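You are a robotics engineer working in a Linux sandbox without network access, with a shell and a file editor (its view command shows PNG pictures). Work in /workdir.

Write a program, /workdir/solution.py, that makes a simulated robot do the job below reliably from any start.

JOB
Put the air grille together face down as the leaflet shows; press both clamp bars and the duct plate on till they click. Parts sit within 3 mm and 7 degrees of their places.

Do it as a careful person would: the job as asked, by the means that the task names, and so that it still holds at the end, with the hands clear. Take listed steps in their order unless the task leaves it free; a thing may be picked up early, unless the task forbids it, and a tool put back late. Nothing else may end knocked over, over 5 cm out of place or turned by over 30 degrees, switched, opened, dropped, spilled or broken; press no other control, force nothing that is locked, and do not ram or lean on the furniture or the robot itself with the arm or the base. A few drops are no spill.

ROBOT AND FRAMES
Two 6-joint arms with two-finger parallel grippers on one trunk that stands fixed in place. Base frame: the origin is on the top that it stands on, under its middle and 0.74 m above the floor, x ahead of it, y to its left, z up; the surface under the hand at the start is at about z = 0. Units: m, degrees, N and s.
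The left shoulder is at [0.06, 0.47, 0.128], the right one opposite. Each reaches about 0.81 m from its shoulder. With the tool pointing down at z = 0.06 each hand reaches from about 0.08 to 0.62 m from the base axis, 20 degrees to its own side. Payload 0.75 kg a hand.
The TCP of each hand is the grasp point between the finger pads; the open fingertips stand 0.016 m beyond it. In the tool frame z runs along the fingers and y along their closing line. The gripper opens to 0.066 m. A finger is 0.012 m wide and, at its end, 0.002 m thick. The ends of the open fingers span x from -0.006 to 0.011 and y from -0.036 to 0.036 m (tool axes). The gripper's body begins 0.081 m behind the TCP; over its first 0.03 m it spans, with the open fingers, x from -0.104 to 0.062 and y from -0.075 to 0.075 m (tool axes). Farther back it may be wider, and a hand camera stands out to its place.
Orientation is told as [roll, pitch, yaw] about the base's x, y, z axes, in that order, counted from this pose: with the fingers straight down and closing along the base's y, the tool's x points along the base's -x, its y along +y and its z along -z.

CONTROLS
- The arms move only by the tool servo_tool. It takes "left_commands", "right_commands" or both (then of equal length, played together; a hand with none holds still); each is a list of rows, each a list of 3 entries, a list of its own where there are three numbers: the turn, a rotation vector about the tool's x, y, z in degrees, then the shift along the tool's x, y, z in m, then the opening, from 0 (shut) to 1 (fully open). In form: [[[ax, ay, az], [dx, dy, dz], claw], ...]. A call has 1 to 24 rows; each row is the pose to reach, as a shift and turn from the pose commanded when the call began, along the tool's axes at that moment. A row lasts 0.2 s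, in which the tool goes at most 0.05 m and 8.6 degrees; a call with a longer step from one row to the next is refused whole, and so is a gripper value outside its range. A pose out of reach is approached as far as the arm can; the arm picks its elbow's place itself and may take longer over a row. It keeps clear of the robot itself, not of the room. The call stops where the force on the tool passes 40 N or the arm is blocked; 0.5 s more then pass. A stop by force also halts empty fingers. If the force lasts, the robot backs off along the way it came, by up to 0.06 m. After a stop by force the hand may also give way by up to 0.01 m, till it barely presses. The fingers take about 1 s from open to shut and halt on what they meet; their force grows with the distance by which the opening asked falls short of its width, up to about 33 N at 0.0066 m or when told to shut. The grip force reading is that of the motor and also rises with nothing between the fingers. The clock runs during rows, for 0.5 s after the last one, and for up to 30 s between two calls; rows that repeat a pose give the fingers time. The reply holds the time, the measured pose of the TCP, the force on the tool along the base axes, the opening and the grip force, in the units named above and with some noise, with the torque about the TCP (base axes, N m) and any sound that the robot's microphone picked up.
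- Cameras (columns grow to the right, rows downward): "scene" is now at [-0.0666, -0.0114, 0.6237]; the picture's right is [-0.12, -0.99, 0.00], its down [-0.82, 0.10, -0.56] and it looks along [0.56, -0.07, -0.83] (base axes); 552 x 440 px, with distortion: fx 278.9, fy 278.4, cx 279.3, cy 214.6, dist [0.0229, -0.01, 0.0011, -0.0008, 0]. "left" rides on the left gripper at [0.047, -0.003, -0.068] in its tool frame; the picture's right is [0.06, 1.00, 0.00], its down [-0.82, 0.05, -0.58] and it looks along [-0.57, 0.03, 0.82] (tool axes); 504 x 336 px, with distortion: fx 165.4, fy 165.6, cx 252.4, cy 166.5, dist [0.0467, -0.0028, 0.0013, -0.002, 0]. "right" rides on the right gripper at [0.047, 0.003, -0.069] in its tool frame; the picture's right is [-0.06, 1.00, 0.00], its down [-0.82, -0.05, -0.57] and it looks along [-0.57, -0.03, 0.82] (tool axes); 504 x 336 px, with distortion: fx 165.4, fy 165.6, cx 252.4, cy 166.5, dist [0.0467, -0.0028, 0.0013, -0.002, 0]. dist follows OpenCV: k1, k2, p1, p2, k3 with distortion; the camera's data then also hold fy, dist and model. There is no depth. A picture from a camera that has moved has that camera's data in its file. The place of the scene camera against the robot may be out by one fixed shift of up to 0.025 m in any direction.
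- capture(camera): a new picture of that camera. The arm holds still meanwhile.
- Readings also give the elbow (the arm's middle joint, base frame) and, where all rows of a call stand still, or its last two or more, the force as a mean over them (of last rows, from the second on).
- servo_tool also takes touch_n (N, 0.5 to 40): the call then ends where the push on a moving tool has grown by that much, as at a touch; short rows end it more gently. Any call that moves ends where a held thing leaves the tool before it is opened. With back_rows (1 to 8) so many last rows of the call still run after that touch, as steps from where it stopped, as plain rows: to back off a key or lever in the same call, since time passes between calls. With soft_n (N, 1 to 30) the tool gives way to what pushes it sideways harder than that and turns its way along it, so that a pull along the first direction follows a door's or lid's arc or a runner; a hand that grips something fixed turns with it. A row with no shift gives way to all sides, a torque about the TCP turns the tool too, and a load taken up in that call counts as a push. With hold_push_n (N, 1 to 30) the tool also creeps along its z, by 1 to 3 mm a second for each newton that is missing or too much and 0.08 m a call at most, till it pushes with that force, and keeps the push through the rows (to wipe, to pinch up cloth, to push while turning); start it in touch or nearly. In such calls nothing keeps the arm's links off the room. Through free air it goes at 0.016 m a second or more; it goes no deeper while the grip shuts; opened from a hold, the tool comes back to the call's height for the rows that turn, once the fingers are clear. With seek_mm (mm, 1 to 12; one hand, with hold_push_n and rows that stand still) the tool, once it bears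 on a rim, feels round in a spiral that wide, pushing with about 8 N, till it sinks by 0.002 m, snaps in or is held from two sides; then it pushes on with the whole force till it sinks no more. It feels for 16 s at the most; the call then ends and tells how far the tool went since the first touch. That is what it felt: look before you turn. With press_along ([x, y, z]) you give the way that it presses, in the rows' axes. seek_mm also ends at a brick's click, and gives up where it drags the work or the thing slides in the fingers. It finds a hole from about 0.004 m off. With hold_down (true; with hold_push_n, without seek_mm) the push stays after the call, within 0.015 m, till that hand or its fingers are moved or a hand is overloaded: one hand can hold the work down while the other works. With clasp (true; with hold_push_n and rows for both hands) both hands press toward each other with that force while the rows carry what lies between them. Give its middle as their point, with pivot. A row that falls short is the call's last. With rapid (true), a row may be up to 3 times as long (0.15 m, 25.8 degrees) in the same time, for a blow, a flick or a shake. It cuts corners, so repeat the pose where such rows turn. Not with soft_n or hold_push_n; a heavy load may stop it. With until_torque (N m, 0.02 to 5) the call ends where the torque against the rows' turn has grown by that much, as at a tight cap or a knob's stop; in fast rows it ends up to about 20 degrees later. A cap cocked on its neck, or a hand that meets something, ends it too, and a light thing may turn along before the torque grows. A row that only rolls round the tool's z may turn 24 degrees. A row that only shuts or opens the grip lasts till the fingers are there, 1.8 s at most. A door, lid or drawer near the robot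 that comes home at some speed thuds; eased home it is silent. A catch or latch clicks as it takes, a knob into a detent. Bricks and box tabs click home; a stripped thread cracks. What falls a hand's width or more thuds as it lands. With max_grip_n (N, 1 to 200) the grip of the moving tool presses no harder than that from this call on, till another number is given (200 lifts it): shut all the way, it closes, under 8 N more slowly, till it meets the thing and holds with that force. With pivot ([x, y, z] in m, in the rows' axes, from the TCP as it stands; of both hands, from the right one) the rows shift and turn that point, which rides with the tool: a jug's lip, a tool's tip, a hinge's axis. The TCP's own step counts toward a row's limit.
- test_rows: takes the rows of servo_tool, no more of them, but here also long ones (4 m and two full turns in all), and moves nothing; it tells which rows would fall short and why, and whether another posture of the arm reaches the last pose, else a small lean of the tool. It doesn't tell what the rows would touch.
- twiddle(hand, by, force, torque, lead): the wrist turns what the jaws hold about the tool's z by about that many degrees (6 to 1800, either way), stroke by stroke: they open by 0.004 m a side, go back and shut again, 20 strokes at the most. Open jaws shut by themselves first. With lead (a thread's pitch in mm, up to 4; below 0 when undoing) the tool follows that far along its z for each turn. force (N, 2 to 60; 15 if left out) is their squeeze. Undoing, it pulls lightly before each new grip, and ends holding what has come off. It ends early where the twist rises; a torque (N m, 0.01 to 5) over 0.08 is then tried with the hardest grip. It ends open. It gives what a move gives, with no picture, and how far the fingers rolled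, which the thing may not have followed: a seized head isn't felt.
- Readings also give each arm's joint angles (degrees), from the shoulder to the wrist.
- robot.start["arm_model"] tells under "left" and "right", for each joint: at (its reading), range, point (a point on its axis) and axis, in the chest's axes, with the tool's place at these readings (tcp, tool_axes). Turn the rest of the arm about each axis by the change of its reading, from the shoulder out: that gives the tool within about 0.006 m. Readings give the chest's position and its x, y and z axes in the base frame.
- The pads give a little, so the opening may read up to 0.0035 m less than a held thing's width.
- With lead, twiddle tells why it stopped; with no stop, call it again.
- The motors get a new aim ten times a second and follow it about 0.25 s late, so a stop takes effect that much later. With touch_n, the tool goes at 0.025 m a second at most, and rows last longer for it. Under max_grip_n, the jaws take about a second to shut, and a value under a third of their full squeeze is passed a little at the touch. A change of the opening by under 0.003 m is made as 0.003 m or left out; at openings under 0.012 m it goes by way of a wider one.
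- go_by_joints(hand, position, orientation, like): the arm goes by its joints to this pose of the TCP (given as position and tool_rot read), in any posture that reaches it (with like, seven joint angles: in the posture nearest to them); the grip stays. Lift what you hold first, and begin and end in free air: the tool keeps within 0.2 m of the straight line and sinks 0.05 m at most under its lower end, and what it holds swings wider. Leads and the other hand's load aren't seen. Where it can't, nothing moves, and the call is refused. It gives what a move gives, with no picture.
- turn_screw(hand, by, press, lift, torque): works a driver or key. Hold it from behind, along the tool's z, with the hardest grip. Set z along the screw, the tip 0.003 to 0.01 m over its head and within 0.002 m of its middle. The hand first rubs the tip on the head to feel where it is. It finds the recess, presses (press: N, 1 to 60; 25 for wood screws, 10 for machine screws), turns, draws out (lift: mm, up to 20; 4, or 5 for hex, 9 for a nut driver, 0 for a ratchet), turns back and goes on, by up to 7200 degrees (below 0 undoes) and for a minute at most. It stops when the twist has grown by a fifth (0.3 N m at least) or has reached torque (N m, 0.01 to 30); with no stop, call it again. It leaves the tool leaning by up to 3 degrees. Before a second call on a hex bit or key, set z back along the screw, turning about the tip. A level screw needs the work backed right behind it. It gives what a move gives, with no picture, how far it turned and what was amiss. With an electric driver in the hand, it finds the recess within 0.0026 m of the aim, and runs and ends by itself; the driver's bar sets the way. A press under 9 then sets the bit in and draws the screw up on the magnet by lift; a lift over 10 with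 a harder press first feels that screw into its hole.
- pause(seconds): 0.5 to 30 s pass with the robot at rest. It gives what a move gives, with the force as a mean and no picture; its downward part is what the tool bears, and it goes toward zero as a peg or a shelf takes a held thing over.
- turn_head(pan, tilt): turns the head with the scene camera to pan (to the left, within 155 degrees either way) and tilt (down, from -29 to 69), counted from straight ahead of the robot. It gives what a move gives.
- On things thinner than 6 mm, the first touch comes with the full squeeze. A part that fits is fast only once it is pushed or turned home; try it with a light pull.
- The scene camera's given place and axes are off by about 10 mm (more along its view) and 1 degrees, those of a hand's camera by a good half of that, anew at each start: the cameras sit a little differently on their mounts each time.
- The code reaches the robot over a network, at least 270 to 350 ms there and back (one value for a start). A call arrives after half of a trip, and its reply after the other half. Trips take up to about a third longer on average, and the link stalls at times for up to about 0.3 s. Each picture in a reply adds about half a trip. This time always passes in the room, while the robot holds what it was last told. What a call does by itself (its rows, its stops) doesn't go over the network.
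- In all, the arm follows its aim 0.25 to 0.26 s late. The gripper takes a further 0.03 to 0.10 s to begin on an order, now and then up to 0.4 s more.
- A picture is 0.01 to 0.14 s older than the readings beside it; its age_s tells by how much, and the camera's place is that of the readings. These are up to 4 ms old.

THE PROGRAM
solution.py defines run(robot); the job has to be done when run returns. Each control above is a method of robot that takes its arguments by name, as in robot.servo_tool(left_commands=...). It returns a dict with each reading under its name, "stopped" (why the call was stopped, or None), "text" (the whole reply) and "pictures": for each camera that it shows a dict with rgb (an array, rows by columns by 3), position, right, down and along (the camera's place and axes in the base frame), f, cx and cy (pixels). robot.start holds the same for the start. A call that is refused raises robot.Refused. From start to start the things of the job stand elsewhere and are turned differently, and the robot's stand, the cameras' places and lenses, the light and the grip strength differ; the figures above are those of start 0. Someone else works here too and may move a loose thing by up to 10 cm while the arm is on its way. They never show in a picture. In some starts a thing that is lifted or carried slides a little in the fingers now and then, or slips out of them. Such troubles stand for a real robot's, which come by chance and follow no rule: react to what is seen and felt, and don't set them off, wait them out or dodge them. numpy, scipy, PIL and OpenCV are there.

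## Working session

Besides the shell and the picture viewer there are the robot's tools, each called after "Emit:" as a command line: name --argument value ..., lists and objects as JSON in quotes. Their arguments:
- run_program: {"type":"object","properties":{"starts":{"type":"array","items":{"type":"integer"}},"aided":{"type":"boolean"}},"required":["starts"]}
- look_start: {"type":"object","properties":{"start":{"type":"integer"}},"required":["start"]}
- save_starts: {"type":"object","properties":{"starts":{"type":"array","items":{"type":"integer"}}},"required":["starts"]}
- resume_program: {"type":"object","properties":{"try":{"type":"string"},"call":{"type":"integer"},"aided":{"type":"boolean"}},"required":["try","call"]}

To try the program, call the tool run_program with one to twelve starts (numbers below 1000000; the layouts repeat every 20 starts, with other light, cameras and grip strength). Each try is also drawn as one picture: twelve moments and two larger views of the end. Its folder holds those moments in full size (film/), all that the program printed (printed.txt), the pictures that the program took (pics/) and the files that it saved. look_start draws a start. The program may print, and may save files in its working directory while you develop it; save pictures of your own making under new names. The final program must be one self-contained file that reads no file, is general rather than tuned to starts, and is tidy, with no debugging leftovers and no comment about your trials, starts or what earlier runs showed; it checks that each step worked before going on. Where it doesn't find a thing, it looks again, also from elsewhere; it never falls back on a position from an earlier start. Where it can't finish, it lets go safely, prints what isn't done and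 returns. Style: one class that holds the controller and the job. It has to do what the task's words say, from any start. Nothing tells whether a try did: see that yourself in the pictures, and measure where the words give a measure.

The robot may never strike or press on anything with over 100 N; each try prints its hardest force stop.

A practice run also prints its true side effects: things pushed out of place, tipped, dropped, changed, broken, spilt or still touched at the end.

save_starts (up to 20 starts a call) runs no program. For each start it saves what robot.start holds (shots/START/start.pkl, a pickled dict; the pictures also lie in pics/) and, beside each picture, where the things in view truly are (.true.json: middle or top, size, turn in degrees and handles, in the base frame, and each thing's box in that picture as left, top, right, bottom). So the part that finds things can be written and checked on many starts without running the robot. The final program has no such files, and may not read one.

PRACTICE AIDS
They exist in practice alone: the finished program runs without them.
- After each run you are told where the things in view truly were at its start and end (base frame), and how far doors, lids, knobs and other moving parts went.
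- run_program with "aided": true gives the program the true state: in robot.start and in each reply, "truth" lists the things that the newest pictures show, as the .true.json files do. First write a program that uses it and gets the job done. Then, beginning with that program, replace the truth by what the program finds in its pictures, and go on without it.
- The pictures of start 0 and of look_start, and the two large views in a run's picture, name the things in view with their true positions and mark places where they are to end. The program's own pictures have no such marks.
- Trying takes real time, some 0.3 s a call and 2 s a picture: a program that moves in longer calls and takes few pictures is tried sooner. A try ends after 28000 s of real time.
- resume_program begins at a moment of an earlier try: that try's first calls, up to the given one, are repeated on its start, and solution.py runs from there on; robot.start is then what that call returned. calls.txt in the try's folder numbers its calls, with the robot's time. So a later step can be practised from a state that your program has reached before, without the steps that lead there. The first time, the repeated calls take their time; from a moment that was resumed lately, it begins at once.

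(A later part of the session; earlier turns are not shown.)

```bash
cd /workdir && cat src/d_vision.py
```

```text
# ---------------------------------------------------------------- fitting models to pictures

CHANNELS = np.array([[0.3, 0.5, 0.2], [2.5, -2.5, 0], [0, 2.5, -2.5]])    # light, red-green, green-blue


def distort(view, points):
    """Pixels of points given in the camera's frame."""
    x, y = np.moveaxis(points[..., :2] / np.maximum(points[..., 2:], 1), -1, 0)
    k1, k2, p1, p2 = view.dist[:4]
    r = np.minimum(x * x + y * y, 6)
    gain = 1 + k1 * r + k2 * r * r
    return np.stack([x * gain + 2 * p1 * x * y + p2 * (r + 2 * x * x),
                     y * gain + 2 * p2 * x * y + p1 * (r + 2 * y * y)], -1) * view.focal + view.centre


def project(view, points):
    return distort(view, apply(inv(view.camera), points))


def rays_of(view, pixels):
    rays = np.c_[(pixels - view.centre) / view.focal, np.ones(len(pixels))]
    for _ in range(8):
        rays[:, :2] += 0.8 * (pixels - distort(view, 10 * rays)) / view.focal
    return rays @ view.camera[:3, :3].T / norm(rays, axis=1, keepdims=True)


def make_view(picture):
    """A picture with its lens and, as `camera`, its pose as the robot reports it."""
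    camera = np.eye(4)
    axes = np.transpose([picture['right'], picture['down'], picture['along']])
    camera[:3, :3] = Rotation.from_matrix(axes).as_matrix()
    camera[:3, 3] = 1000 * np.array(picture['position'])
    rgb = cv2.GaussianBlur(np.asarray(picture['rgb'], np.float32), (0, 0), 0.6)
    return Record(rgb=rgb, camera=camera, dist=picture['dist'], size=np.array(rgb.shape[1::-1]),
                  focal=np.array([picture['f'], picture['fy']]), centre=np.array([picture['cx'], picture['cy']]),
                  hidden=np.zeros(rgb.shape[:2], bool), explained=np.zeros((8, *rgb.shape[:2]), bool),
                  fingers=[], maps={})


def features(rgb):
    """Brightness and two colour differences, in a form that does not change with the exposure."""
    return np.log(rgb + 20) @ CHANNELS.T.astype(np.float32)


def bearing(vectors):
    """Directions in the picture, in sixteenths of a turn."""
    return np.arctan2(vectors[:, 1], vectors[:, 0]) * 8 / np.pi


def outline(view, shape, T, others=(), ground='table', clip=True):
    """The edges of a model at pose T that should show, and the step across each."""
    eye, points = view.camera[:3, 3], apply(T, shape.points)
    pixels = project(view, points)
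    seen = (points - eye) @ view.camera[:3, 2] > 10
    if clip:
        seen &= ((pixels > 3) & (pixels < view.size - 4)).all(1)
        seen[seen] = ~view.hidden[tuple(pixels[seen].round().astype(int).T[::-1])] | (shape.emphasis[seen] > 1)
    index = np.flatnonzero(seen)
    bodies = [(shape, T), *others, *(view.fingers if clip else ())]
    distance = norm(points[index] - eye, axis=1)
    free = cast(bodies, eye, (points[index] - eye) / distance[:, None])[0] > distance - 0.3
    index, distance = index[free], distance[free]
    along = project(view, apply(T, shape.points[index] + shape.spans[index] / 10)) - pixels[index]
    length = norm(along, axis=1) + 1e-9
    across = along[:, ::-1] * (-1, 1) / length[:, None]
    step, bend, joined, facing = 0, 0, True, 0
    for side in (-1, 1):
        rays = rays_of(view, pixels[index] + 0.6 * side * across)
        depth, colour, normal = cast(bodies, eye, rays)
        shade = 0.55 + 0.45 * np.maximum(normal @ T[:3, 2], 0) ** 2
        step = step + side * features(np.where(np.isinf(depth)[:, None], PAINT[ground], colour * shade[:, None]))
        near = abs(depth - distance) < 0.025 * distance
        joined = joined & near
        facing = facing + side * ((depth < 1.2 * distance) * (1 + normal @ T[:3, 2]) + near)
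        bend = bend + side * np.array([rays * np.minimum(depth, 1e4)[:, None], normal])
    # Inside corners and the line where a part stands lie in shadow: little brightness step shows there.
    shaded = joined & ((bend[0] * bend[1]).sum(1) < 0) | (shape.points[index, 2] < 0.1)
    step[shaded, 0] -= np.clip(step[shaded, 0], -0.55, 0.55)
    # The outline of an orange or teal part is told by its colour alone.
    coloured = abs(step[:, 1]) > 0.8
    step[coloured, 0] = 0
    contrast = norm(step, axis=1)
    keep = contrast > 0.25
    weight = np.minimum(10 * length, 4) * np.minimum(contrast, 0.7) * np.where(shaded, 0.4, 1)
    return Record(view=view, points=shape.points[index[keep]], pixels=pixels[index[keep]],
                  across=across[keep], step=step[keep] / contrast[keep, None], weight=weight[keep],
                  outward=-np.sign(facing[keep]), emphasis=(weight * shape.emphasis[index])[keep],
                  faint=np.where(coloured, 0.1, 0.05)[keep, None])


def explain(view, bodies):
    """Marks the edges of things that are known, by direction, so that they are not taken for another thing's."""
    marks = np.zeros(view.explained.shape, np.uint8)
    for shape, T in bodies:
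        edges = outline(view, shape, T, bodies)
        u, v = edges.pixels.round().astype(int).T
        for rounded in (np.floor, np.ceil):
            marks[rounded(bearing(edges.across)).astype(int) % 8, v, u] = 1
    view.explained = np.array([cv2.dilate(mark, np.ones((5, 5), np.uint8)) for mark in marks]) > 0
    view.maps.clear()


def crossings(edges, reach):
    """Offsets and strengths of the picture's steps of the expected kind across each edge point."""
    offsets = np.arange(-reach - 1.5, reach + 1.6, 0.5)
    grid = edges.pixels[:, None] + offsets[:, None] * edges.across[:, None]
    along = edges.across[:, None, ::-1] * (-1, 1)
    rgb = sum(cv2.remap(edges.view.rgb, (grid + k * along).astype(np.float32), None, cv2.INTER_CUBIC,
                        borderMode=cv2.BORDER_REPLICATE) for k in (-1, 0, 1)) / 3 + 20
    rgb = np.maximum(rgb, 10)
    light = rgb @ CHANNELS[0]
    profile = (rgb / light[..., None]) @ CHANNELS.T
    profile[..., 0] = light / light.mean(1, keepdims=True)
    change = profile[:, 2:] - profile[:, :-2]
    slope = np.einsum('ijk,ik->ij', change, edges.step)
    before, here, after = slope[:, :-2], slope[:, 1:-1], slope[:, 2:]
    u, v = np.moveaxis(np.clip(grid[:, 2:-2] + 0.5, 0, edges.view.size - 1).astype(int), -1, 0)
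    explained = edges.view.explained[bearing(edges.across).round().astype(int)[:, None] % 8, v, u]
    peak = (here > before) & (here >= after) & (here > 0) & ~explained
    fine = 0.25 * (before - after) / np.minimum(before - 2 * here + after, -1e-9)
    return offsets[2:-2] + fine * peak, peak * here ** 2 / (here ** 2 + edges.faint ** 2)


def refine(views, shape, T, slack, others=(), ground='table', prior=None, reaches=(6, 3, 2)):
    """Fits a model's pose to one or more pictures.

    `slack` is how far it may be from `prior` along and about each of the model's own axes.
    Gives the pose and, as its score, the share of the expected edges that were found.
    """
    prior, swell = T if prior is None else prior, 0
    # Glare and blur make a thin part look thicker by `swell` pixels, which must not pass for nearness.
    stiffness = np.diag(1 / np.square([*slack, 1 if shape.emphasis.max() > 1 else 0.01]))
    nudges = [pose(d[:3], d[3:]) for d in np.eye(6) * 0.01]
    for reach in reaches:
        outlines = [outline(view, shape, T, others, ground) for view in views]
        outlines = [edges for edges in outlines if len(edges.points) >= 8]
        if not outlines:
            return Record(pose=T, score=0.0)
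        offsets, strength = map(np.concatenate, zip(*(crossings(edges, reach) for edges in outlines)))
        weight, emphasis, outward = map(np.concatenate, zip(*((e.weight, e.emphasis, e.outward) for e in outlines)))

        def shift(at):
            moves = [((project(e.view, apply(at, e.points)) - e.pixels) * e.across).sum(1) for e in outlines]
            return np.concatenate(moves) + swell * outward

        for blur in np.geomspace(reach / 2, max(reach / 6, 0.45), 6):
            now = shift(T)
            gaps = offsets - now[:, None]
            votes = strength * np.exp(-0.5 * (gaps / blur) ** 2)
            weights = emphasis / (votes.sum(1) + 0.15) / (8 * blur ** 2)
            rates = np.transpose([(shift(T @ nudge) - now) / 0.01 for nudge in nudges] + [outward])
            certainty = rates.T @ (rates * (weights * votes.sum(1))[:, None]) + stiffness
            pull = rates.T @ (weights * (votes * gaps).sum(1)) - stiffness @ [*unpose(inv(prior) @ T), swell]
            change = np.linalg.solve(certainty, pull)
            T, swell = T @ pose(change[:3], change[3:6]), swell + change[6]
    found = (strength * np.exp(-0.5 * ((offsets - shift(T)[:, None]) / 0.7) ** 2)).max(1)
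    return Record(pose=T, score=np.average(found, weights=emphasis) * min(weight.sum() / len(views) / 60, 1))


def step_maps(view, tolerance):
    """For each channel and 16 directions: how clear a rising step lies within `tolerance` pixels."""
    if tolerance not in view.maps:
        image = cv2.GaussianBlur(features(view.rgb), (0, 0), 0.6)
        dx, dy = (cv2.Sobel(image, cv2.CV_32F, *order, scale=1 / 8) for order in ((1, 0), (0, 1)))
        size = np.hypot(dx, dy)
        clear = size ** 2 / (size ** 2 + 0.05 ** 2) * ~view.hidden[..., None]
        kernel = cv2.getStructuringElement(cv2.MORPH_ELLIPSE, (2 * tolerance + 1,) * 2)
        maps = []
        for k, angle in enumerate(np.arange(16, dtype=np.float32) * np.float32(np.pi / 8)):
            match = np.maximum((dx * np.cos(angle) + dy * np.sin(angle)) / (size + 1e-6), 0) ** 8
            match[view.explained[k % 8]] = 0
            maps.append(cv2.GaussianBlur(cv2.dilate(clear * match, kernel), (0, 0), 1))
        view.maps[tolerance] = np.array(maps)
    return view.maps[tolerance]


def sweep(views, shape, T, shifts, tolerance, others=(), ground='table'):
    """How well the model matches at pose T moved by each of the shifts."""
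    outlines = [outline(view, shape, T, others, ground, clip=False) for view in views]
    hopeful = np.arange(len(shifts))
    for count in (40 // len(views), 160 // len(views)):
        matches, weight = 0, 0.2 * count * len(views)
        for edges in (edges for edges in outlines if len(edges.points) >= 8):
            view, total = edges.view, np.cumsum(edges.emphasis)
            pick = np.searchsorted(total, (np.arange(count) + 0.5) / count * total[-1])
            channel = abs(edges.step[pick]).argmax(1)
            direction = bearing(edges.across[pick] * np.sign(edges.step[pick, channel])[:, None]).round().astype(int)
            points = apply(inv(view.camera) @ T, edges.points[pick]) + (shifts[hopeful] @ view.camera[:3, :3])[:, None]
            pixels = distort(view, points.astype(np.float32))
            inside = ((pixels > 0) & (pixels < view.size - 1)).all(2)
            u, v = np.moveaxis(np.clip(pixels + 0.5, 0, view.size - 1).astype(int), -1, 0)
            inside &= ~view.hidden[v, u]
            matches = matches + (step_maps(view, tolerance)[direction % 16, v, u, channel] * inside).sum(1)
            weight = weight + inside.sum(1)
        scores = np.zeros(len(shifts))
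        scores[hopeful] = matches / weight
        hopeful = np.argsort(-scores)[:max(50, len(shifts) // 12)]
    return scores


def search(views, kind, around, reach, turn, slack, others=(), tries=2, heights=(0,), tilts=((0, 0),)):
    """Fits of a thing that lies within `reach` and `turn` of the pose `around`, best first.

    `others` are the bodies that may hide it; `heights` and `tilts` are further ways in which it may be off.
    """
    distance = np.mean([norm((around - view.camera)[:3, 3]) for view in views])
    tolerance = 2 if distance > 400 else 3
    step = tolerance * distance / views[0].focal[0]
    tiles = int(np.ceil(reach / (0.25 * distance)))
    grid = np.linspace(-1, 1, 2 * int(np.ceil(reach / tiles / step)) + 1) * reach / tiles
    shifts = np.array(list(product(grid, grid, heights))) @ around[:3, :3].T
    middles = (2 * np.arange(tiles) + 1) * reach / tiles - reach
    turn = min(turn, kind.period / 2)
    yaws = np.linspace(-turn, turn, 1 + 2 * int(turn / min(np.degrees(2 * step / kind.radius), 15) + 0.7))
    candidates = []
    for x, y, yaw, tilt in product(middles, middles, yaws if len(yaws) > 1 else [0], tilts):
        T = around @ flat(x, y, 0, yaw) @ pose(turn=(*tilt, 0))
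        scores = sweep(views, kind.shape, T, shifts, tolerance, others if reach < 100 else (), kind.ground)
        candidates += [(scores[i], pose(shifts[i]) @ T) for i in np.argsort(-scores)[:40]]
    starts = []
    for score, T in sorted(candidates, key=lambda c: -c[0]):
        if len(starts) < tries and score > 0.15 and all(gap(kind, T, S) > 4 * step for S in starts):
            starts.append(T)
    near = reach <= 15
    if near:
        starts += [around @ flat(x) for x in ((0, -5, 5) if kind.slim else (0,))]
    reaches = (2 * tolerance + 1, 4, 3, 2)
    fits = [refine(views, kind.shape, T, slack, others, kind.ground, around if near else T, reaches) for T in starts]
    distinct = []
    for fit in sorted(fits, key=lambda fit: 0.004 * near * gap(kind, fit.pose, around) - fit.score):
        if kind.name == BAR.name and max(tints(views, kind, fit.pose, REDNESS)) < 0.42:
            continue
        if all(gap(kind, fit.pose, better.pose) > 8 for better in distinct):
            distinct.append(fit)
    return distinct


def gap(kind, A, B):
    """How far apart two poses of a thing lie on the table, at its rim."""
    return norm(A[:2, 3] - B[:2, 3]) + kind.radius * abs(np.radians(wrap(yaw_of(A) - yaw_of(B), kind.period))) / 2


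def tints(views, kind, T, cue):
    """How much more of a colour the top of a long part has than most of the picture, wherever it shows."""
    found = []
    for view in views:
        pixels = project(view, apply(T, [(x, 0, kind.top) for x in range(-70, 71, 10)]))
        u, v = np.clip(pixels.round(), 0, view.size - 1).astype(int).T
        colour = np.where(view.hidden, np.nan, np.log(view.rgb + 20) @ np.float32(cue))
        if not view.hidden[v, u].all():
            found.append(np.nanmedian(colour[v, u]) - np.nanmedian(colour[::4, ::4]))
    return found or [0]


def follow_ends(view, kind, T, lengthwise):
    """Corrects the pose of a slat or bar in the fingers (its x pointing away) from where its ends show.

    Its far end tells best how it has turned about the pads, its near end how far it has slid `lengthwise`.
    """
    cue = np.log(view.rgb + 20) @ np.float32(kind.cue)
    length, width, top = kind.shape.points.max(0)
    pads, pitches, shifts = pose(np.add(kind.pinch, (0, 0, 3))), np.arange(-24, 24.1, 0.25), np.arange(-6, 6.1, 0.25)
    poses = np.array([T @ pads @ pose(turn=(0, pitch, 0)) @ inv(pads) for pitch in pitches])
    poses = poses[:, None] @ [flat(shift) for shift in shifts]

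    def across(x, z, *pixels):
        """The cue on the part and on both sides of it, some columns and rows from a place on it."""
        left, right = (project(view, (poses @ (x, y, z, 1))[..., :3]) + pixels for y in (width, -width))
        beside = (right - left) * (0.5 + 2 / norm(right - left, axis=2, keepdims=True))
        return np.array([cv2.remap(cue, np.float32((left + right) / 2 + side * beside), None, cv2.INTER_LINEAR,
                                   borderValue=np.nan) for side in (0, -1, 1)])

    def clear(cues, faint):
        """How clearly the first of the cues stands out from the others."""
        rise = np.nan_to_num(cues[0] - np.max(cues[1:], 0)).clip(0)
        return rise ** 2 / (rise ** 2 + faint ** 2) * (1 + 0.2 * np.minimum(rise, 0.5))

    far = np.max([clear([*across(length, top, aside, -1.5), across(length, top, aside, 1.5)[0]], 0.04)
                  * np.mean([clear(across(length - back, top, aside, 0), 0.04) for back in (7, 16, 26, 40)], 0)
                  for aside in (-1.2, 0, 1.2)], 0)
    near = -(shifts / (5 if lengthwise else 2.5)) ** 2
    if apply(T, (-length, 0, 0))[2] > FRAME.top - 2:
        end = across(-length, 0, 0, 1.5)
        near = near + clear([end[0], end[1:].min(0), across(-length, 0, 0, -1.5)[0]], 0.07)
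    if kind is SLAT and apply(T, (-length, 0, top))[2] > FRAME.top - 2:
        near = near + clear([across(-length, top, 0, rows)[0] for rows in (1.5, -1.5)], 0.07) / 2
    doubt = abs(pitches) / 120 + np.minimum(abs(pitches) / 12, 0.25)
    total = 2.5 * np.maximum(far - 0.6, 0) + near / 2 - doubt[:, None]
    pitch, shift = np.unravel_index(total.argmax(), total.shape)
    return poses[pitch, shift if lengthwise else len(shifts) // 2]


def find_mount(view, hand, opening):
    """Where the camera really sits on the hand, from the outline of the fingertips."""
    side, lift = SIDE[hand], flat(z=11)
    nominal = flat(47, -3 * side, -68.8) @ pose(turn=(-2 * side, -35, 0)) @ flat(yaw=90 - 3.43 * side)
    tips = model(moved(finger_solids(opening), lift), 1)
    tips = only(tips, tips.points[:, 2] > 1.1)
    tips.emphasis[:] = 1
    T = view.camera @ inv(lift @ nominal)
    steps = np.arange(-21, 22, 1.5)
    shifts = np.array(list(product(steps, steps, steps[::2]))) @ view.camera[:3, :3].T
    T = pose(shifts[sweep([view], tips, T, shifts, 2).argmax()]) @ T
    fit = refine([view], tips, T, (9, 9, 9, 0.5, 0.5, 0.5), reaches=(8, 5, 3, 2))
    return inv(fit.pose @ lift) @ view.camera


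def hide_fingers(view, tool, opening):
    """Marks the part of a hand camera's picture that its own fingers cover."""
    view.fingers = [(model(finger_solids(opening, whole=True), 99), tool)]
    u, v = np.meshgrid(np.arange(1.5, view.size[0], 4), np.arange(1.5, view.size[1], 4))
    depth = cast(view.fingers, view.camera[:3, 3], rays_of(view, np.c_[u.ravel(), v.ravel()]))[0].reshape(u.shape)
    covered = cv2.resize(np.isfinite(depth).astype(np.uint8), tuple(view.size), interpolation=cv2.INTER_NEAREST)
    view.hidden = cv2.dilate(covered, np.ones((7, 7), np.uint8)) > 0
```

```bash
cd /workdir && sed -n 1,380p src/f_job.py
```

```text
# ---------------------------------------------------------------- the job

STEPS = ([(SLAT, flat(0, y, 4)) for y in range(-60, 61, 20)] + [(BAR, flat(x, 0, 24, 90)) for x in (-50, 50)]
         + [(CASSETTE, flat(z=34)), (PLATE, flat(z=36)), (SHUTTER, flat(z=59.5))])
OTHER = dict(left='right', right='left')
PARKING = dict(left=hand_at((250, 400, 210), -20), right=hand_at((250, -400, 210), 20))
MEETING = (290, 0, 140)                 # where one hand passes a part to the other
BETWEEN_SLATS = (-10, 0, 3.5)           # where a bar is held for pressing, so that no fingertip bears on a slat
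TRUNK_ROOM = 140                        # how far from the trunk a hand stays while it looks around
SEARCH_PLACES = [flat(x, y) for y in (120, -120, 300, -300) for x in (230, 420)]
# Stands from which a hand looks at a place: back, aside and up from it, then its turn and lean.
ABOVE, CLOSE_ABOVE = (40, 0, 200, 0, 8), (40, 0, 150, 0, 8)
LEFT_AND_RIGHT = (40, 50, 190, -20, 8), (40, -50, 150, 20, 8)
ALL_ROUND = (70, 75, 130, -40, 12), (20, 0, 190, 0, 8), (70, -75, 130, 40, 12)
# How far off an expected pose may be, along and about the thing's own axes.
SLID, LEVEL, TILTED = (3, 3, 0.05, 0.03, 0.03, 2), (10, 10, 3, 0.3, 0.3, 5), (10, 10, 6, 8, 8, 5)
SPOTTED, ROUGH = (30, 30, 10, 2, 2, 10), (30, 30, 10, 5, 5, 10)
FALLEN, FALLEN_BAR = (30, 30, 15, 20, 15, 10), (30, 30, 15, 2, 15, 10)


def expect(condition, trouble):
    """Breaks off the step in hand unless the condition holds."""
    if not condition:
        raise RuntimeError(trouble)


def new_thing(kind, T, strayed=False):
    """A thing at a pose; one that has `strayed` is only somewhere near it and may lie any way."""
    return Record(identity=object(), kind=kind, pose=T, strayed=strayed, tidy=not strayed, tries=0)


def grips(kind):
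    """The ways to hold a thing (tool in the thing's frame), each with its lean."""
    return [(lean, flat(yaw=yaw) @ tips_at(np.multiply(kind.pinch, (1, side, 1)), 0, lean)) for lean, yaw, side in
            product(range(kind.lean, 26, 5), range(0, 360, kind.every), (1, -1) if kind.pinch[1] else (1,))]


def facing_away(part):
    """The turn that makes a held part's x point away from the hand's camera."""
    return flat(yaw=180 * (part.in_hand[0, 0] > 0))


def bodies(things, without=None):
    return [(thing.kind.shape, thing.pose) for thing in things if thing not in (None, without)]


def side_of(T):
    return 'left' if T[1, 3] > 0 else 'right'


class GrilleJob:
    """The controller of both arms and the steps of the assembly."""

    def __init__(self, robot):
        self.robot = robot
        self.arms = {hand: Record(offsets=np.zeros(6), opening=OPEN, held=None, aim=None) for hand in SIDE}
        self.frame = None
        self.scene_shift = np.zeros(3)
        self.sightings = []
        self.loose = []
        self.placed = None
        self.fitted = []
        self.clicked = False
        self.strictness = 1
        self.note(robot.start)
        for hand, arm in self.arms.items():
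            arm.mount = find_mount(make_view(robot.start['pictures'][hand]), hand, arm.width)

    # ------------------------------------------------------------ moving

    def note(self, reply):
        self.reply = reply
        for sound in re.findall(r'snap|pop', reply['text'].partition('heard')[2]):
            self.clicked = sound == 'snap'
        for hand, arm in self.arms.items():
            turn = Rotation.from_euler('xyz', reply[hand + '_tool_rot'], degrees=True).as_rotvec(degrees=True)
            arm.read = pose(1000 * np.array(reply[hand + '_position']), turn) @ DOWN
            arm.width = 1000 * reply[hand + '_grip_width']
            if arm.held:
                arm.held.pose = self.tool(hand) @ arm.held.in_hand

    def tool(self, hand):
        """Where the tool really is: the joint readings corrected by their learnt offsets."""
        arm = self.arms[hand]
        return tool_pose(hand, joint_angles(hand, arm.read) + arm.offsets)

    def joints_for(self, hand, T):
        return joint_angles(hand, T) - self.arms[hand].offsets

    def reachable(self, hand, T, spare=0):
        if stretch(hand, T) > 604 - spare:
            return False
        joints = self.joints_for(hand, T)
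        return (stretch(hand, tool_pose(hand, joints)) < LONGEST - spare
                and (JOINT_RANGES[0] + 3 < joints).all() and (joints < JOINT_RANGES[1] - 3).all())

    def take_hold(self, hand):
        """Commands an arm in free air to stay where it is, which makes the commanded pose known."""
        arm = self.arms[hand]
        arm.aim = tool_pose(hand, joint_angles(hand, arm.read) + joint_play(hand, arm.read)[0])
        turn = Rotation.from_matrix((arm.aim @ DOWN)[:3, :3]).as_euler('xyz', degrees=True)
        self.note(self.robot.go_by_joints(hand=hand, position=list(arm.aim[:3, 3] / 1000), orientation=list(turn)))

    def send(self, hand, aims, **options):
        """Plays commanded poses as rows."""
        arm = self.arms[hand]
        for first in range(0, len(aims), 24):
            batch = aims[first:first + 24]
            steps = [unpose(inv(arm.aim) @ aim) for aim in batch]
            rows = [[list(step[3:]), list(step[:3] / 1000), arm.opening / OPEN] for step in steps]
            self.note(self.robot.servo_tool(**{hand + '_commands': rows}, **options))
            arm.aim = batch[-1]
            expect(not self.reply['stopped'], self.reply['stopped'])
            expect('out of reach' not in self.reply['text'], f'the {hand} arm fell short')
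            if arm.held:
                expect(arm.width > arm.held.kind.thick - 1.4, f'the {arm.held.kind.name} has slipped out')

    def follow(self, hand, path, settle=2):
        """Runs through joint positions, aiming past the sag and the friction of each joint."""
        path, aims = np.clip(path, *JOINT_RANGES), []
        for before, joints in zip(path, path[1:]):
            sag, band = joint_play(hand, tool_pose(hand, joints))
            aims.append(tool_pose(hand, joints + sag + band * np.clip((joints - before) / 0.03, -1, 1)))
        self.send(hand, aims + aims[-1:] * settle + [tool_pose(hand, path[-1] + sag)])

    def line(self, hand, start, goal, pace):
        return [self.joints_for(hand, between(start, goal, share)) for share in shares(start, goal, pace)]

    def glide(self, hand, goal, pace=15):
        """Goes straight to a pose."""
        self.follow(hand, self.line(hand, self.tool(hand), goal, pace))

    def rise(self, hand, height):
        self.glide(hand, within_reach(hand, withdrawn(self.tool(hand), height)))

    def travel(self, hand, goal, height=120):
        """Goes up to a safe height, swings over by the joints and comes down on a pose."""
        start = self.tool(hand)
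        up, over = (within_reach(hand, raised(T, max(0, height - T[2, 3]))) for T in (start, goal))
        swing = np.linspace(self.joints_for(hand, up), self.joints_for(hand, over), 9)
        poses = [tool_pose(hand, joints) for joints in swing]
        count = np.ceil(8 * max(rows_needed(A, B, 35) for A, B in zip(poses, poses[1:]))) + 1
        self.follow(hand, self.line(hand, start, up, 25)[:-1] + list(np.linspace(swing[0], swing[-1], int(count)))
                    + self.line(hand, over, goal, 25)[1:])

    def steady(self, hand, goal, tolerance=0.7):
        """Goes to a nearby pose and aims anew until the readings agree with it."""
        upright = level(goal @ DOWN)
        for _ in range(5):
            miss = unpose(inv(upright) @ self.tool(hand) @ inv(goal) @ upright)
            if (abs(miss) < tolerance * np.array([1, 1, 2, 1, 1, 0.6])).all():
                break
            self.glide(hand, goal)

    def grip(self, hand, opening):
        arm = self.arms[hand]
        arm.opening = opening
        self.send(hand, [arm.aim] * 3)

    def press(self, hand):
        """Pushes straight down, harder and harder until a click is heard, and eases off again."""
        still, down = [self.arms[hand].aim] * 12, list(-self.tool(hand)[2, :3])
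        for force in (10, 14, 18, 22, 26, 30, 30):
            if not self.clicked:
                self.send(hand, still, hold_push_n=force, press_along=down)
        self.send(hand, still, hold_push_n=2, press_along=down)

    def lift_off(self, hand, height=45):
        """Rises from a press or a stop, after which the commanded pose is not known."""
        arm = self.arms[hand]
        goal = within_reach(hand, withdrawn(self.tool(hand), height))
        for _ in range(3):
            arm.aim = tool_pose(hand, joint_angles(hand, arm.read))
            if goal[2, 3] - self.tool(hand)[2, 3] > 15:
                self.glide(hand, goal)
        self.take_hold(hand)

    def park(self, hand):
        if norm(self.tool(hand)[:3, 3] - PARKING[hand][:3, 3]) > 30:
            self.travel(hand, PARKING[hand], 160)

    # ------------------------------------------------------------ seeing

    def look(self, camera):
        view = make_view(self.robot.capture(camera=camera)['pictures'][camera])
        if camera in SIDE:
            arm = self.arms[camera]
            view.camera = self.tool(camera) @ arm.mount
            hide_fingers(view, self.tool(camera), arm.width + (1 if arm.held else 0))
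        else:
            view.camera[:3, 3] += self.scene_shift
        return view

    def overview(self):
        """A picture of the whole work place, with both arms out of the way."""
        for hand in SIDE:
            self.park(hand)
        return self.look('scene')

    def hover(self, hand, T, stand):
        """Looks down on a place."""
        back, aside, height, turn, lean = stand
        yaw = heading(hand, T[:3, 3])
        position = apply(flat(*T[:2, 3], 0, yaw), (-back, aside, height))
        position[:2] *= max(TRUNK_ROOM / norm(position[:2]), 1)
        self.park(OTHER[hand])
        self.arms[hand].opening = OPEN
        self.travel(hand, within_reach(hand, hand_at(position, yaw + turn, lean)))
        return self.look(hand)

    def look_all_round(self, T):
        hand = self.free_hand(T)
        return [self.hover(hand, T, stand) for stand in ALL_ROUND]

    def watch(self, hand):
        self.arms[hand].opening = OPEN
        self.travel(hand, self.lookout(hand), 150)
        self.sight_frame(self.look(hand), 15, 4)

    def sight(self, views, thing, reach, turn, slack=LEVEL, least=0.5, heights=(0,)):
        """Finds a thing near where it was last seen and notes its pose; False if it is not there."""
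        others = bodies([self.frame] + [arm.held for arm in self.arms.values()], without=thing)
        fits = search(views, thing.kind, thing.pose, reach, turn, slack, others, 2 if reach < 30 else 10, heights)
        for fit in fits:
            if fit.score > least * self.strictness:
                thing.pose = fit.pose
                return True
        return False

    def sight_frame(self, view, reach=9, turn=2, least=0.45):
        self.frame.pose = level(self.frame.pose)
        expect(self.sight([view], self.frame, reach, turn, least=least), 'the frame is not where it was')

    def known(self):
        return [self.frame] + [part for part in self.loose if not part.strayed]

    def spot(self, view, kind):
        """Where things of a kind seem to lie in the scene camera's picture, the likeliest first."""
        fits = search([view], kind, flat(350, 0, kind.floor), 400, 180, SPOTTED, tries=12 if kind.slim else 6)
        fits = [fit for fit in fits if TRUNK_ROOM < norm(fit.pose[:2, 3]) < 750 and fit.pose[0, 3] > 40]
        return [new_thing(kind, level(fit.pose, kind.floor)) for fit in fits if fit.score > 0.85 * fits[0].score]

    def calibrate(self, hand, thing):
        """Learns the offsets of the joint readings from looks at a thing that lies level; False if it is not seen."""
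        for stand, reach in zip(LEFT_AND_RIGHT, (55, 35)):
            thing.pose = level(thing.pose, thing.kind.floor)
            if not self.sight([self.hover(hand, thing.pose, stand)], thing, reach, 9, ROUGH):
                return False
            in_tool = inv(self.tool(hand)) @ thing.pose
            self.sightings.append((hand, thing, joint_angles(hand, self.arms[hand].read), in_tool))
            for side, offsets in joint_offsets(self.sightings).items():
                self.arms[side].offsets = offsets
            thing.pose = level(self.tool(hand) @ in_tool, thing.kind.floor)
        return True

    def calibrate_on(self, hand, kind, overview):
        """Finds a thing in an overview, or else in new ones with the head turned, and calibrates an arm on it."""
        pan, tilt = self.robot.start['head pan, tilt']
        for turn in (None, 12, -12, 0):
            if turn is not None:
                self.note(self.robot.turn_head(pan=pan + turn, tilt=tilt))
                overview = self.overview()
            for thing in self.spot(overview, kind)[:2]:
                thing.spotted = thing.pose
                if self.calibrate(hand, thing):
                    return thing

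    def get_bearings(self):
        """Finds the frame and the parts, and learns the errors of both arms and of the scene camera."""
        overview = self.overview()
        self.frame = self.calibrate_on('right', FRAME, overview)
        expect(self.frame, 'the frame is not to be found')
        shift = (self.frame.pose - self.frame.spotted)[:3, 3]
        self.scene_shift += shift
        overview.camera[:3, 3] += shift
        cassette = self.calibrate_on('right', CASSETTE, overview)
        if not self.calibrate('left', self.frame):
            self.frame = self.calibrate_on('left', FRAME, self.overview()) or self.frame
        rack = self.calibrate_on('left', RACK, overview)
        slats = [new_thing(SLAT, rack.pose @ flat(0, 28 * k)) for k in range(-3, 4) if rack]
        self.loose = sorted(slats, key=lambda slat: slat.pose[0, 3]) + [cassette] * bool(cassette)
        for kind, count in ((BAR, 2), (PLATE, 1), (SHUTTER, 1)):
            self.loose += self.spot(overview, kind)[:count]

    def find_frame(self):
        """Looks for the frame anew, in case it was moved. If it does not show, a fallen part may be covering it."""
        hand = self.free_hand(self.frame.pose)
        self.frame.pose = level(self.frame.pose, 0)
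        for stand in (ABOVE, *ALL_ROUND):
            if self.sight([self.hover(hand, self.frame.pose, stand)], self.frame, 120, 45):
                break
        self.park(hand)

    def hunt(self, part):
        """Looks from three sides for a part that has strayed; False if it is not near."""
        around = level(part.pose, 0)
        views = self.look_all_round(around)
        self.sight(views, self.frame, 9, 2)
        for view in views:
            explain(view, bodies(self.known()))
        seated = [self.frame.pose @ other.seat for other in self.fitted if other.kind.name == part.kind.name]
        forms = (SLAT, FLAT_SLAT) if part.kind.name == SLAT.name else (BAR if part.kind.slim else part.kind,)
        tilts = [(0, 0), (0, -12), (0, 12)] + [(-12, 0), (12, 0)] * (not part.kind.slim)
        slack = FALLEN_BAR if BAR in forms else FALLEN
        found = [(fit, kind) for kind in forms for fit in
                 search(views, kind, around, 120, 180, slack, bodies([self.frame]), 8, (1, 10, 22, 34, 46), tilts)
                 if fit.score > (0.42 if kind.slim else 0.35)
                 and (kind.name != SLAT.name or np.median(tints(views, kind, fit.pose, PALENESS)) > 0.13)
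                 and all(gap(kind, fit.pose, T) > 10 or fit.pose[2, 3] > T[2, 3] + 8 for T in seated)]
        if not found:
            return False
        fit, kind = max(found, key=lambda pair: pair[0].score)
        part.kind, part.pose, part.strayed, part.tidy = kind, fit.pose, False, False
        return True

    def measure(self, hand, afresh=False):
        """How far the held part is from its seat. A part that hides the frame is watched by the other hand."""
        part = self.arms[hand].held
        if part.kind in (CASSETTE, PLATE):
            views = [self.look(OTHER[hand])]
            expect(self.sight(views, self.frame, 6, 2, SLID, 0.25), 'the frame is not where it was')
            expect(self.sight(views, part, 15, 6 if afresh else 2, (10, 10, 6, 3, 3, 5), least=0.45)
                   or self.sight(views, part, 25, 15, TILTED, 0.45, (0, -8)), f'the {part.kind.name} has slid')
        else:
            view = self.look(hand)
            # The lower the hand, the more of the frame is hidden behind its own wall.
            self.sight_frame(view, 12 if afresh else 5, least=np.interp(part.pose[2, 3], (20, 62), (0.25, 0.45)))
            self.sight_held(view, part, afresh)
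        part.in_hand = inv(self.tool(hand)) @ part.pose
        return self.off_seat(part)

    def sight_held(self, view, part, afresh):
        """Finds how a part really lies in the fingers of the hand that looks; `afresh` if it may have slid far."""
        if part.kind.slim:
            turn = facing_away(part)
            part.pose = follow_ends(view, part.kind, part.pose @ turn, afresh) @ turn
            return
        pads = pose(part.kind.pinch)
        slides = [(0, 0, 0)] + afresh * list(product((0, -5, 5), (0, -5), (0, -10, 10)))
        fits = [refine([view], part.kind.shape, part.pose @ pads @ pose((x, 0, z), (0, pitch, 0)) @ inv(pads),
                       (3 if afresh else 1, 1, 2, 2, 3, 3), bodies([self.frame]),
                       reaches=(8, 5, 3, 2) if afresh else (4, 3, 2)) for x, z, pitch in slides]
        fit = max(fits, key=lambda fit: fit.score - norm(unpose(inv(part.pose) @ fit.pose)) / 200)
        expect(fit.score > 0.35, f'the {part.kind.name} has slid')
        part.pose = fit.pose

    def off_seat(self, part):
        return unpose(inv(self.frame.pose @ part.seat) @ part.pose)

    # ------------------------------------------------------------ planning

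    def free_hand(self, T):
        """The empty hand that is nearer to a place."""
        hand = side_of(T)
        return OTHER[hand] if self.arms[hand].held else hand

    def strain(self, hand, T, other=None):
        """How awkward a pose is for an arm; infinite if it is out of reach."""
        if not self.reachable(hand, T):
            return np.inf
        return 0.4 * max(stretch(hand, T) - 560, 0) + 0.07 * abs(joint_angles(hand, T)[5]) + crowding(T, other)

    def plan(self, hand, thing, goals, other=None):
        """The best grip on a thing (tool in its frame) for taking it to one of the goals; None if there is none."""
        obstacles = bodies([body for body in self.known() if norm((body.pose - thing.pose)[:3, 3]) < 250], thing)
        options = []
        for lean, grip in grips(thing.kind):
            cost = lean + self.strain(hand, raised(thing.pose @ grip, 25))
            if cost < np.inf:
                cost += min(self.strain(hand, goal @ grip, other) for goal in goals)
                cost += 10 * buried(obstacles, apply(thing.pose @ grip, hand_points(thing.kind.wide)))
                options.append((cost, grip))
        cost, grip = min(options, key=lambda option: option[0], default=(np.inf, None))
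        return grip if cost < np.inf else None

    def mouths(self, frame, kind, seat):
        """The poses of a part just over its seat, each way round that it may lie there."""
        over = raised(frame @ seat, kind.mouth + 10 - seat[2, 3])
```

```bash
cd /workdir && sed -n 380,760p src/f_job.py
```

```text
        over = raised(frame @ seat, kind.mouth + 10 - seat[2, 3])
        return [over @ flat(yaw=yaw) for yaw in range(0, 360, kind.period)]

    def watcher(self, hand, kind):
        return self.lookout(OTHER[hand]) if kind in (CASSETTE, PLATE) else None

    def plan_pick(self, part, seat):
        """The hand that is to take a part, and its grip; if need be, one that cannot reach the seat as yet."""
        near = side_of(part.pose)
        seats = self.mouths(self.frame.pose, part.kind, seat)
        choices = [(near, seats), (OTHER[near], seats), (near, [part.pose])]
        for hand, goals in [('right', [part.pose]), ('left', [part.pose])] if part.kind is FLAT_SLAT else choices:
            grip = self.plan(hand, part, goals, self.watcher(hand, part.kind))
            if grip is not None:
                return hand, grip
        return None, None

    def lookout(self, hand):
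        """The pose from which a hand's camera sees the frame over a corner."""
        centre = self.frame.pose[:3, 3]
        yaw = heading(hand, centre)
        yaw += np.clip(wrap(yaw_of(self.frame.pose) + 45 - yaw, 90), -25, 25)
        return hand_at(apply(flat(*centre[:2], 0, yaw), (-165, 0, 175)), yaw, 40)

    def seats_in_reach(self, frame, spare):
        """Whether all seats still to fill could be reached, with some length of arm to `spare`."""
        return all(any(self.reachable('right' if kind in (CASSETTE, PLATE) else 'left', mouth @ grip, spare)
                       for mouth in self.mouths(frame, kind, seat)[:1] for _, grip in grips(kind)[::-1])
                   for kind, seat in STEPS[len(self.fitted):])

    # ------------------------------------------------------------ handling

    def grasp(self, hand, thing, grip, slack, margin=6):
        """Comes down on a thing, looking once more from close by, and shuts the fingers on it."""
        arm, kind = self.arms[hand], thing.kind
        clear = flat(z=kind.top - kind.pinch[2] + margin)
        # Fingers that took in a neighbour too, or landed on one, may get past it with less of an opening.
        wide = kind.thick + 6 if kind.slim and thing.tries % 2 else kind.wide
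        arm.opening = wide if kind.slim else max(wide, 40)
        self.travel(hand, thing.pose @ clear @ grip, min(self.tool(hand)[2, 3] - 10, 120))
        expect(self.sight([self.look(hand)], thing, 6, 2, slack, 0.45), f'the {kind.name} is not where it was')
        arm.opening = wide
        self.steady(hand, thing.pose @ clear @ grip, 1.5)
        thing.tries += 1
        if kind is FLAT_SLAT:
            self.glide(hand, thing.pose @ grip, 4)
        else:
            self.steady(hand, thing.pose @ grip, 1)
        seen = inv(self.tool(hand)) @ thing.pose
        self.grip(hand, 0)
        if kind in (BAR, FLAT_SLAT) and abs(arm.width - kind.rolled.thick) < abs(arm.width - kind.thick):
            thing.kind = kind.rolled
        if abs(arm.width - thing.kind.thick) > 1.4:
            thing.kind = kind
            self.grip(hand, wide)
            raise RuntimeError(f'the fingers missed the {kind.name}')
        # Shutting centres the thing between the pads and turns it parallel to them.
        tips = pose((3, 0, 16))
        miss = unpose(inv(tips) @ seen @ grip @ tips)
        thing.in_hand = tips @ pose(miss[:3] * (1, 0, 1), miss[3:] * (0, 1, 0)) @ inv(grip @ tips)
        thing.home = thing.pose
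        arm.held = thing

    def release(self, hand):
        arm = self.arms[hand]
        kind, arm.held = arm.held.kind, None
        self.grip(hand, kind.loose)

    def shift_frame(self, in_reach):
        """Slides the frame as little as is needed to make `in_reach(frame pose, spare length)` hold."""
        start = level(self.frame.pose)
        if in_reach(start, 0 if self.fitted else 6):
            return
        corners = list(product((-105, 105), (-105, 105), (0,)))

        def bother(T):
            """The boards lie close by on both sides, so going sideways counts for more."""
            before, after = apply(start, corners)[:, 1], apply(T, corners)[:, 1]
            return gap(FRAME, start, T) + 3 * max(after.max() - before.max(), before.min() - after.min(), 0)

        goals = sorted((flat(x, y) @ start @ flat(yaw=yaw) for x, y, yaw in
                        product(range(-100, 1, 10), range(-90, 91, 10), range(-25, 26, 5))), key=bother)
        goal = next((T for T in goals if in_reach(T, 12)), None)
        expect(goal is not None, 'the frame is out of reach')
        hand = self.free_hand(start)
        self.sight_frame(self.hover(hand, start, CLOSE_ABOVE))
        grip = self.plan(hand, self.frame, [raised(goal, 25)])
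        expect(grip is not None, 'the frame is out of reach')
        self.grasp(hand, self.frame, grip, LEVEL)
        try:
            self.glide(hand, level(goal, self.frame.pose[2, 3]) @ inv(self.frame.in_hand), 5)
        finally:
            self.release(hand)
        self.rise(hand, 45)
        self.sight_frame(self.hover(hand, goal, CLOSE_ABOVE), 15, 5)

    def approach(self, part, seat):
        """Brings a hand over a part and tells whether it is there."""
        hand, grip = self.plan_pick(part, seat)
        if not hand:
            return False
        racked = part.kind is SLAT and part.tidy
        self.park(OTHER[hand])
        self.arms[hand].opening = SLAT.wide if racked else OPEN
        self.travel(hand, within_reach(hand, part.pose @ grip @ pose((0, 0, -60))))
        return self.sight([self.look(hand)], part, 12 if racked else 20, 90 if part.kind is SHUTTER else 8,
                          LEVEL if part.kind.slim else TILTED, 0.7 if part.kind.slim and part.tidy else 0.5,
                          (0, -8) if part.tidy else (0,))

    def leads(self, kind):
        """The known loose parts of a kind and, when they are used up, the places where one might be."""
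        yield from sorted((part for part in self.loose if part.kind.name == kind.name), key=lambda p: p.tries // 3)
        overview = self.overview()
        explain(overview, bodies(self.known()))
        likely = [thing.pose for form in ((FLAT_SLAT, SLAT) if kind is SLAT else (kind,))
                  for thing in self.spot(overview, form)[:2]]
        for T in likely + [self.frame.pose] + SEARCH_PLACES:
            self.loose.append(new_thing(kind, T, strayed=True))
            yield self.loose[-1]

    def find(self, kind, seat):
        """A loose part of this kind, with a hand over it."""
        for part in self.leads(kind):
            for _ in range(3):
                if part.strayed and not self.hunt(part):
                    break
                if self.approach(part, seat):
                    return part
                part.strayed = True
            self.loose.remove(part)
        raise RuntimeError(f'no {kind.name} is to be found')

    def pick(self, kind, seat):
        """Finds a part and lifts it."""
        self.shift_frame(self.seats_in_reach)
        part = self.find(kind, seat)
        if part.kind.slim and part.tidy:
            part.pose = level(part.pose)
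        # Should the grip fail, the part is looked for anew.
        part.strayed = True
        hand, grip = self.plan_pick(part, seat)
        expect(hand, f'the {kind.name} is out of reach')
        self.park(OTHER[hand])
        self.grasp(hand, part, grip, LEVEL if part.kind.slim else TILTED, 6 if part.tidy else 14)
        self.loose.remove(part)
        self.rise(hand, 30)
        return hand

    def hand_over(self, giver):
        """Passes a slat or bar to the other hand, which takes it a quarter turn further round."""
        taker, part = OTHER[giver], self.arms[giver].held
        kind, side = part.kind.rolled, SIDE[giver]
        middle = part.in_hand @ facing_away(part) @ flat(z=part.kind.top / 2)
        self.park(taker)
        self.travel(giver, pose(MEETING, (-45 * side, 0, 0)) @ inv(middle), MEETING[2])
        quarter_turn = pose(turn=(90 * side, 0, 0)) @ flat(0, 0, -kind.top / 2, 180)
        turned = new_thing(kind, self.tool(giver) @ middle @ quarter_turn)
        turned.tidy = False
        grip = tips_at(kind.pinch, 0, 20)
        self.arms[taker].opening = OPEN
        self.travel(taker, turned.pose @ flat(z=70) @ grip, 0)
        views = []
        for aside in (-50 * np.sign(turned.pose[2, 1]), 0):
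            self.glide(taker, turned.pose @ flat(0, aside, 45) @ grip)
            views.append(self.look(taker))
        fits = search(views, kind, turned.pose, 15, 9, TILTED, heights=(0, -7, 7))
        expect(fits and fits[0].score > 0.45, f'the {kind.name} is not seen in the other hand')
        turned.pose = fits[0].pose
        self.arms[giver].held = None
        try:
            self.grasp(taker, turned, grip, LEVEL)
        finally:
            self.arms[giver].held = part
        turned.home = part.home
        self.release(giver)
        self.rise(giver, 60)
        self.park(giver)
        return taker

    def above(self, part, height):
        """The tool's pose for holding a part over its seat with its underside at a height."""
        return self.frame.pose @ raised(part.seat, height - part.seat[2, 3]) @ inv(part.in_hand)

    def bring_over(self, hand, seat):
        """Carries the held part to its seat, the way round that suits the arm best."""
        part = self.arms[hand].held
        kind, grip = part.kind, inv(part.in_hand)
        self.shift_frame(lambda frame, spare: any(self.reachable(hand, mouth @ grip, spare - 6)
                                                  for mouth in self.mouths(frame, kind, seat)))
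        strains = [self.strain(hand, within_reach(hand, mouth @ grip), self.watcher(hand, kind))
                   + stretch(hand, mouth @ grip) - stretch(hand, within_reach(hand, mouth @ grip))
                   for mouth in self.mouths(self.frame.pose, kind, seat)]
        part.seat = seat @ flat(yaw=kind.period * np.argmin(strains))
        if kind in (CASSETTE, PLATE):
            self.watch(OTHER[hand])
        else:
            self.park(OTHER[hand])
        # Held a little ahead, a long part leaves the near rim in view and shows its own near end well.
        first = self.above(part, kind.mouth + 18) @ pose((0 if kind in (CASSETTE, PLATE) else -12, 0, 0))
        self.travel(hand, within_reach(hand, first), max(first[2, 3] + 35, min(self.tool(hand)[2, 3], 170)))
        self.measure(hand, afresh=True)

    def line_up(self, hand, part):
        for _ in range(4):
            self.steady(hand, self.above(part, part.kind.mouth + (4 if part.tidy else 7)))
            miss = self.measure(hand)
            if abs(miss[:2]).max() < 0.9 and abs(miss[5]) < (2 if part.kind is SHUTTER else 0.6):
                return
        expect(abs(miss[:2]).max() < 3, f'the {part.kind.name} cannot be brought over its seat')

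    def enter(self, hand, part):
        """Dips a slat or bar below the rim. An end that catches there tips it, which tells which way it is off."""
        for _ in range(4):
            self.line_up(hand, part)
            before = part.in_hand
            self.glide(hand, self.above(part, part.kind.mouth - 7), 4)
            self.measure(hand)
            tipped = unpose(inv(before) @ part.in_hand)[4]
            if abs(tipped) < 1.6:
                return
            self.rise(hand, 14)
            part.in_hand = part.in_hand @ flat(-2 * np.sign(tipped))
        raise RuntimeError(f'the {part.kind.name} catches on the rim')

    def lower_in(self, hand, seat):
        """Lines the held part up over its seat and lowers it in."""
        part = self.arms[hand].held
        kind = part.kind
        self.bring_over(hand, seat)
        if kind.slim:
            self.enter(hand, part)
        else:
            self.line_up(hand, part)
            self.glide(hand, self.above(part, kind.mouth - 3), 4)
        if kind is SLAT:
            self.steady(hand, self.above(part, 19))
        self.clicked = False
        self.glide(hand, self.above(part, seat[2, 3] + (kind in (BAR, PLATE))), 5)
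        miss = self.measure(hand)
        expect(self.clicked or miss[2] < (4.5 if part.tidy else 7) and abs(miss[3:5]).max() < 5,
               f'the {kind.name} did not go in')

    def leave(self, hand):
        """Lets go of the part in its seat."""
        self.placed = self.arms[hand].held
        self.release(hand)

    def press_home(self, hand):
        """Presses the held part and lets go of it if it clicks. A bar is first gripped near its middle."""
        part = self.arms[hand].held
        if part.kind is BAR and not self.clicked:
            self.grip(hand, BAR.loose)
            seated = self.frame.pose @ raised(part.seat, 1)
            tools = [seated @ facing_away(part) @ tips_at(BETWEEN_SLATS, 0, lean) for lean in range(10, 36, 5)]
            self.steady(hand, min(tools, key=lambda T: max(stretch(hand, T), LONGEST - 15)), 0.8)
            part.in_hand = inv(self.tool(hand)) @ seated
            self.grip(hand, 0)
        try:
            self.press(hand)
        finally:
            if self.clicked:
                self.leave(hand)
        self.lift_off(hand)
        return self.clicked

    def place(self, kind, seat):
        """Takes a part, turns it the right way up, and leaves it in its seat. Gives the hand that did so."""
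        hand = next((hand for hand, arm in self.arms.items() if arm.held), None) or self.pick(kind, seat)
        if self.arms[hand].held.kind is not kind:
            hand = self.hand_over(hand)
        if kind not in (BAR, PLATE):
            self.lower_in(hand, seat)
            self.leave(hand)
            self.rise(hand, 45)
            return hand
        for presses in range(4):
            # A bar that goes into its seat and will not click is upside down.
            if kind is BAR and presses == 2:
                hand = self.hand_over(self.hand_over(hand))
            self.lower_in(hand, seat)
            if self.press_home(hand):
                return hand
            expect(not self.placed, f'the {kind.name} came loose again')
        raise RuntimeError(f'the {kind.name} did not click')

    def confirm(self, views):
        """Whether the part just placed is seen in its seat; if so, it counts as part of the frame from now on."""
        part, work = self.placed, assembled(self.fitted + [self.placed])
        fits = search(views, work, level(self.frame.pose), 9, 2, LEVEL)
        if not fits or fits[0].score < 0.45 * self.strictness:
            return False
        self.frame.pose = fits[0].pose
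        part.pose = self.frame.pose @ part.seat
        slack = (0.7, 0.7, 1, 1, 0.7, 0.5) if part.kind.slim else (3, 3, 3, 3, 3, 5)
        if not self.sight(views, part, 1, 0, slack) or (abs(self.off_seat(part)) > (3, 3, 4, 5, 5, 6)).any():
            return False
        self.fitted.append(part)
        self.frame.kind, self.placed = work, None
        return True

    def fit(self, kind, seat):
        """Puts a part into its seat and checks it, from all round if the first look leaves doubt."""
        if not self.placed:
            hand = self.place(kind, seat)
            self.arms[hand].opening = OPEN
            self.glide(hand, within_reach(hand, self.tool(hand) @ pose((-10, 0, 0))))
            if self.confirm([self.look(hand)]):
                return
            self.find_frame()
        if kind in (BAR, PLATE) and not self.clicked or not self.confirm(self.look_all_round(self.frame.pose)):
            self.loose.insert(0, new_thing(kind, self.frame.pose @ seat, strayed=True))
            self.placed = None
            raise RuntimeError(f'the {kind.name} is not in its seat')

    def put_back(self, hand):
        """Sets the held part down where it was taken from."""
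        part = self.arms[hand].held
        goal = part.home @ inv(part.in_hand)
        self.park(OTHER[hand])
        self.travel(hand, within_reach(hand, raised(goal, 25)), goal[2, 3] + part.kind.mouth + 45)
        self.steady(hand, within_reach(hand, raised(goal, 12)))
        self.glide(hand, within_reach(hand, goal), 5)
        self.loose.insert(0, new_thing(part.kind, part.pose, strayed=True))
        self.release(hand)
        self.rise(hand, 45)

    def free_hands(self, let_go):
        """Gets both hands into the open and notes where a part fell; puts a held part back if told to `let_go`."""
        for hand, arm in self.arms.items():
            slipped = f'({hand} hand): the held thing left' in self.reply['text']
            if arm.held and (slipped or arm.width < arm.held.kind.thick - 1.2):
                self.loose.insert(0, new_thing(arm.held.kind, arm.held.pose, strayed=True))
                arm.held = None
        for hand, arm in sorted(self.arms.items(), key=lambda item: item[1].held is not None):
            if self.tool(hand)[2, 3] < 200:
                self.lift_off(hand, 50)
            else:
                self.take_hold(hand)
            if arm.held and let_go:
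                self.put_back(hand)

    def persist(self, step, attempts):
        """Carries out a step, getting clear and starting it anew after each mishap; False if it never works."""
        for attempt in range(attempts):
            # In poor light even a true fit scores low, so a little less is asked each time.
            self.strictness = 1 - 0.025 * attempt
            try:
                if attempt:
                    self.free_hands(let_go=attempt % 2 == 0)
                    if self.frame:
                        self.find_frame()
                step()
                return True
            except (RuntimeError, ValueError, self.robot.Refused) as trouble:
                print(trouble)
        return False

    def stand_clear(self):
        self.free_hands(let_go=True)
        for hand in SIDE:
            self.park(hand)

    def run(self):
        self.persist(self.stand_clear, 2)
        if self.persist(self.get_bearings, 3):
            for kind, seat in STEPS:
                if not self.persist(partial(self.fit, kind, seat), 10):
                    break
        self.persist(self.stand_clear, 3)
        missing = [kind.name for kind, _ in STEPS[len(self.fitted):]]
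        print('Not fitted: ' + ', '.join(missing) if missing else 'The grille is assembled.')


def run(robot):
    GrilleJob(robot).run()
```

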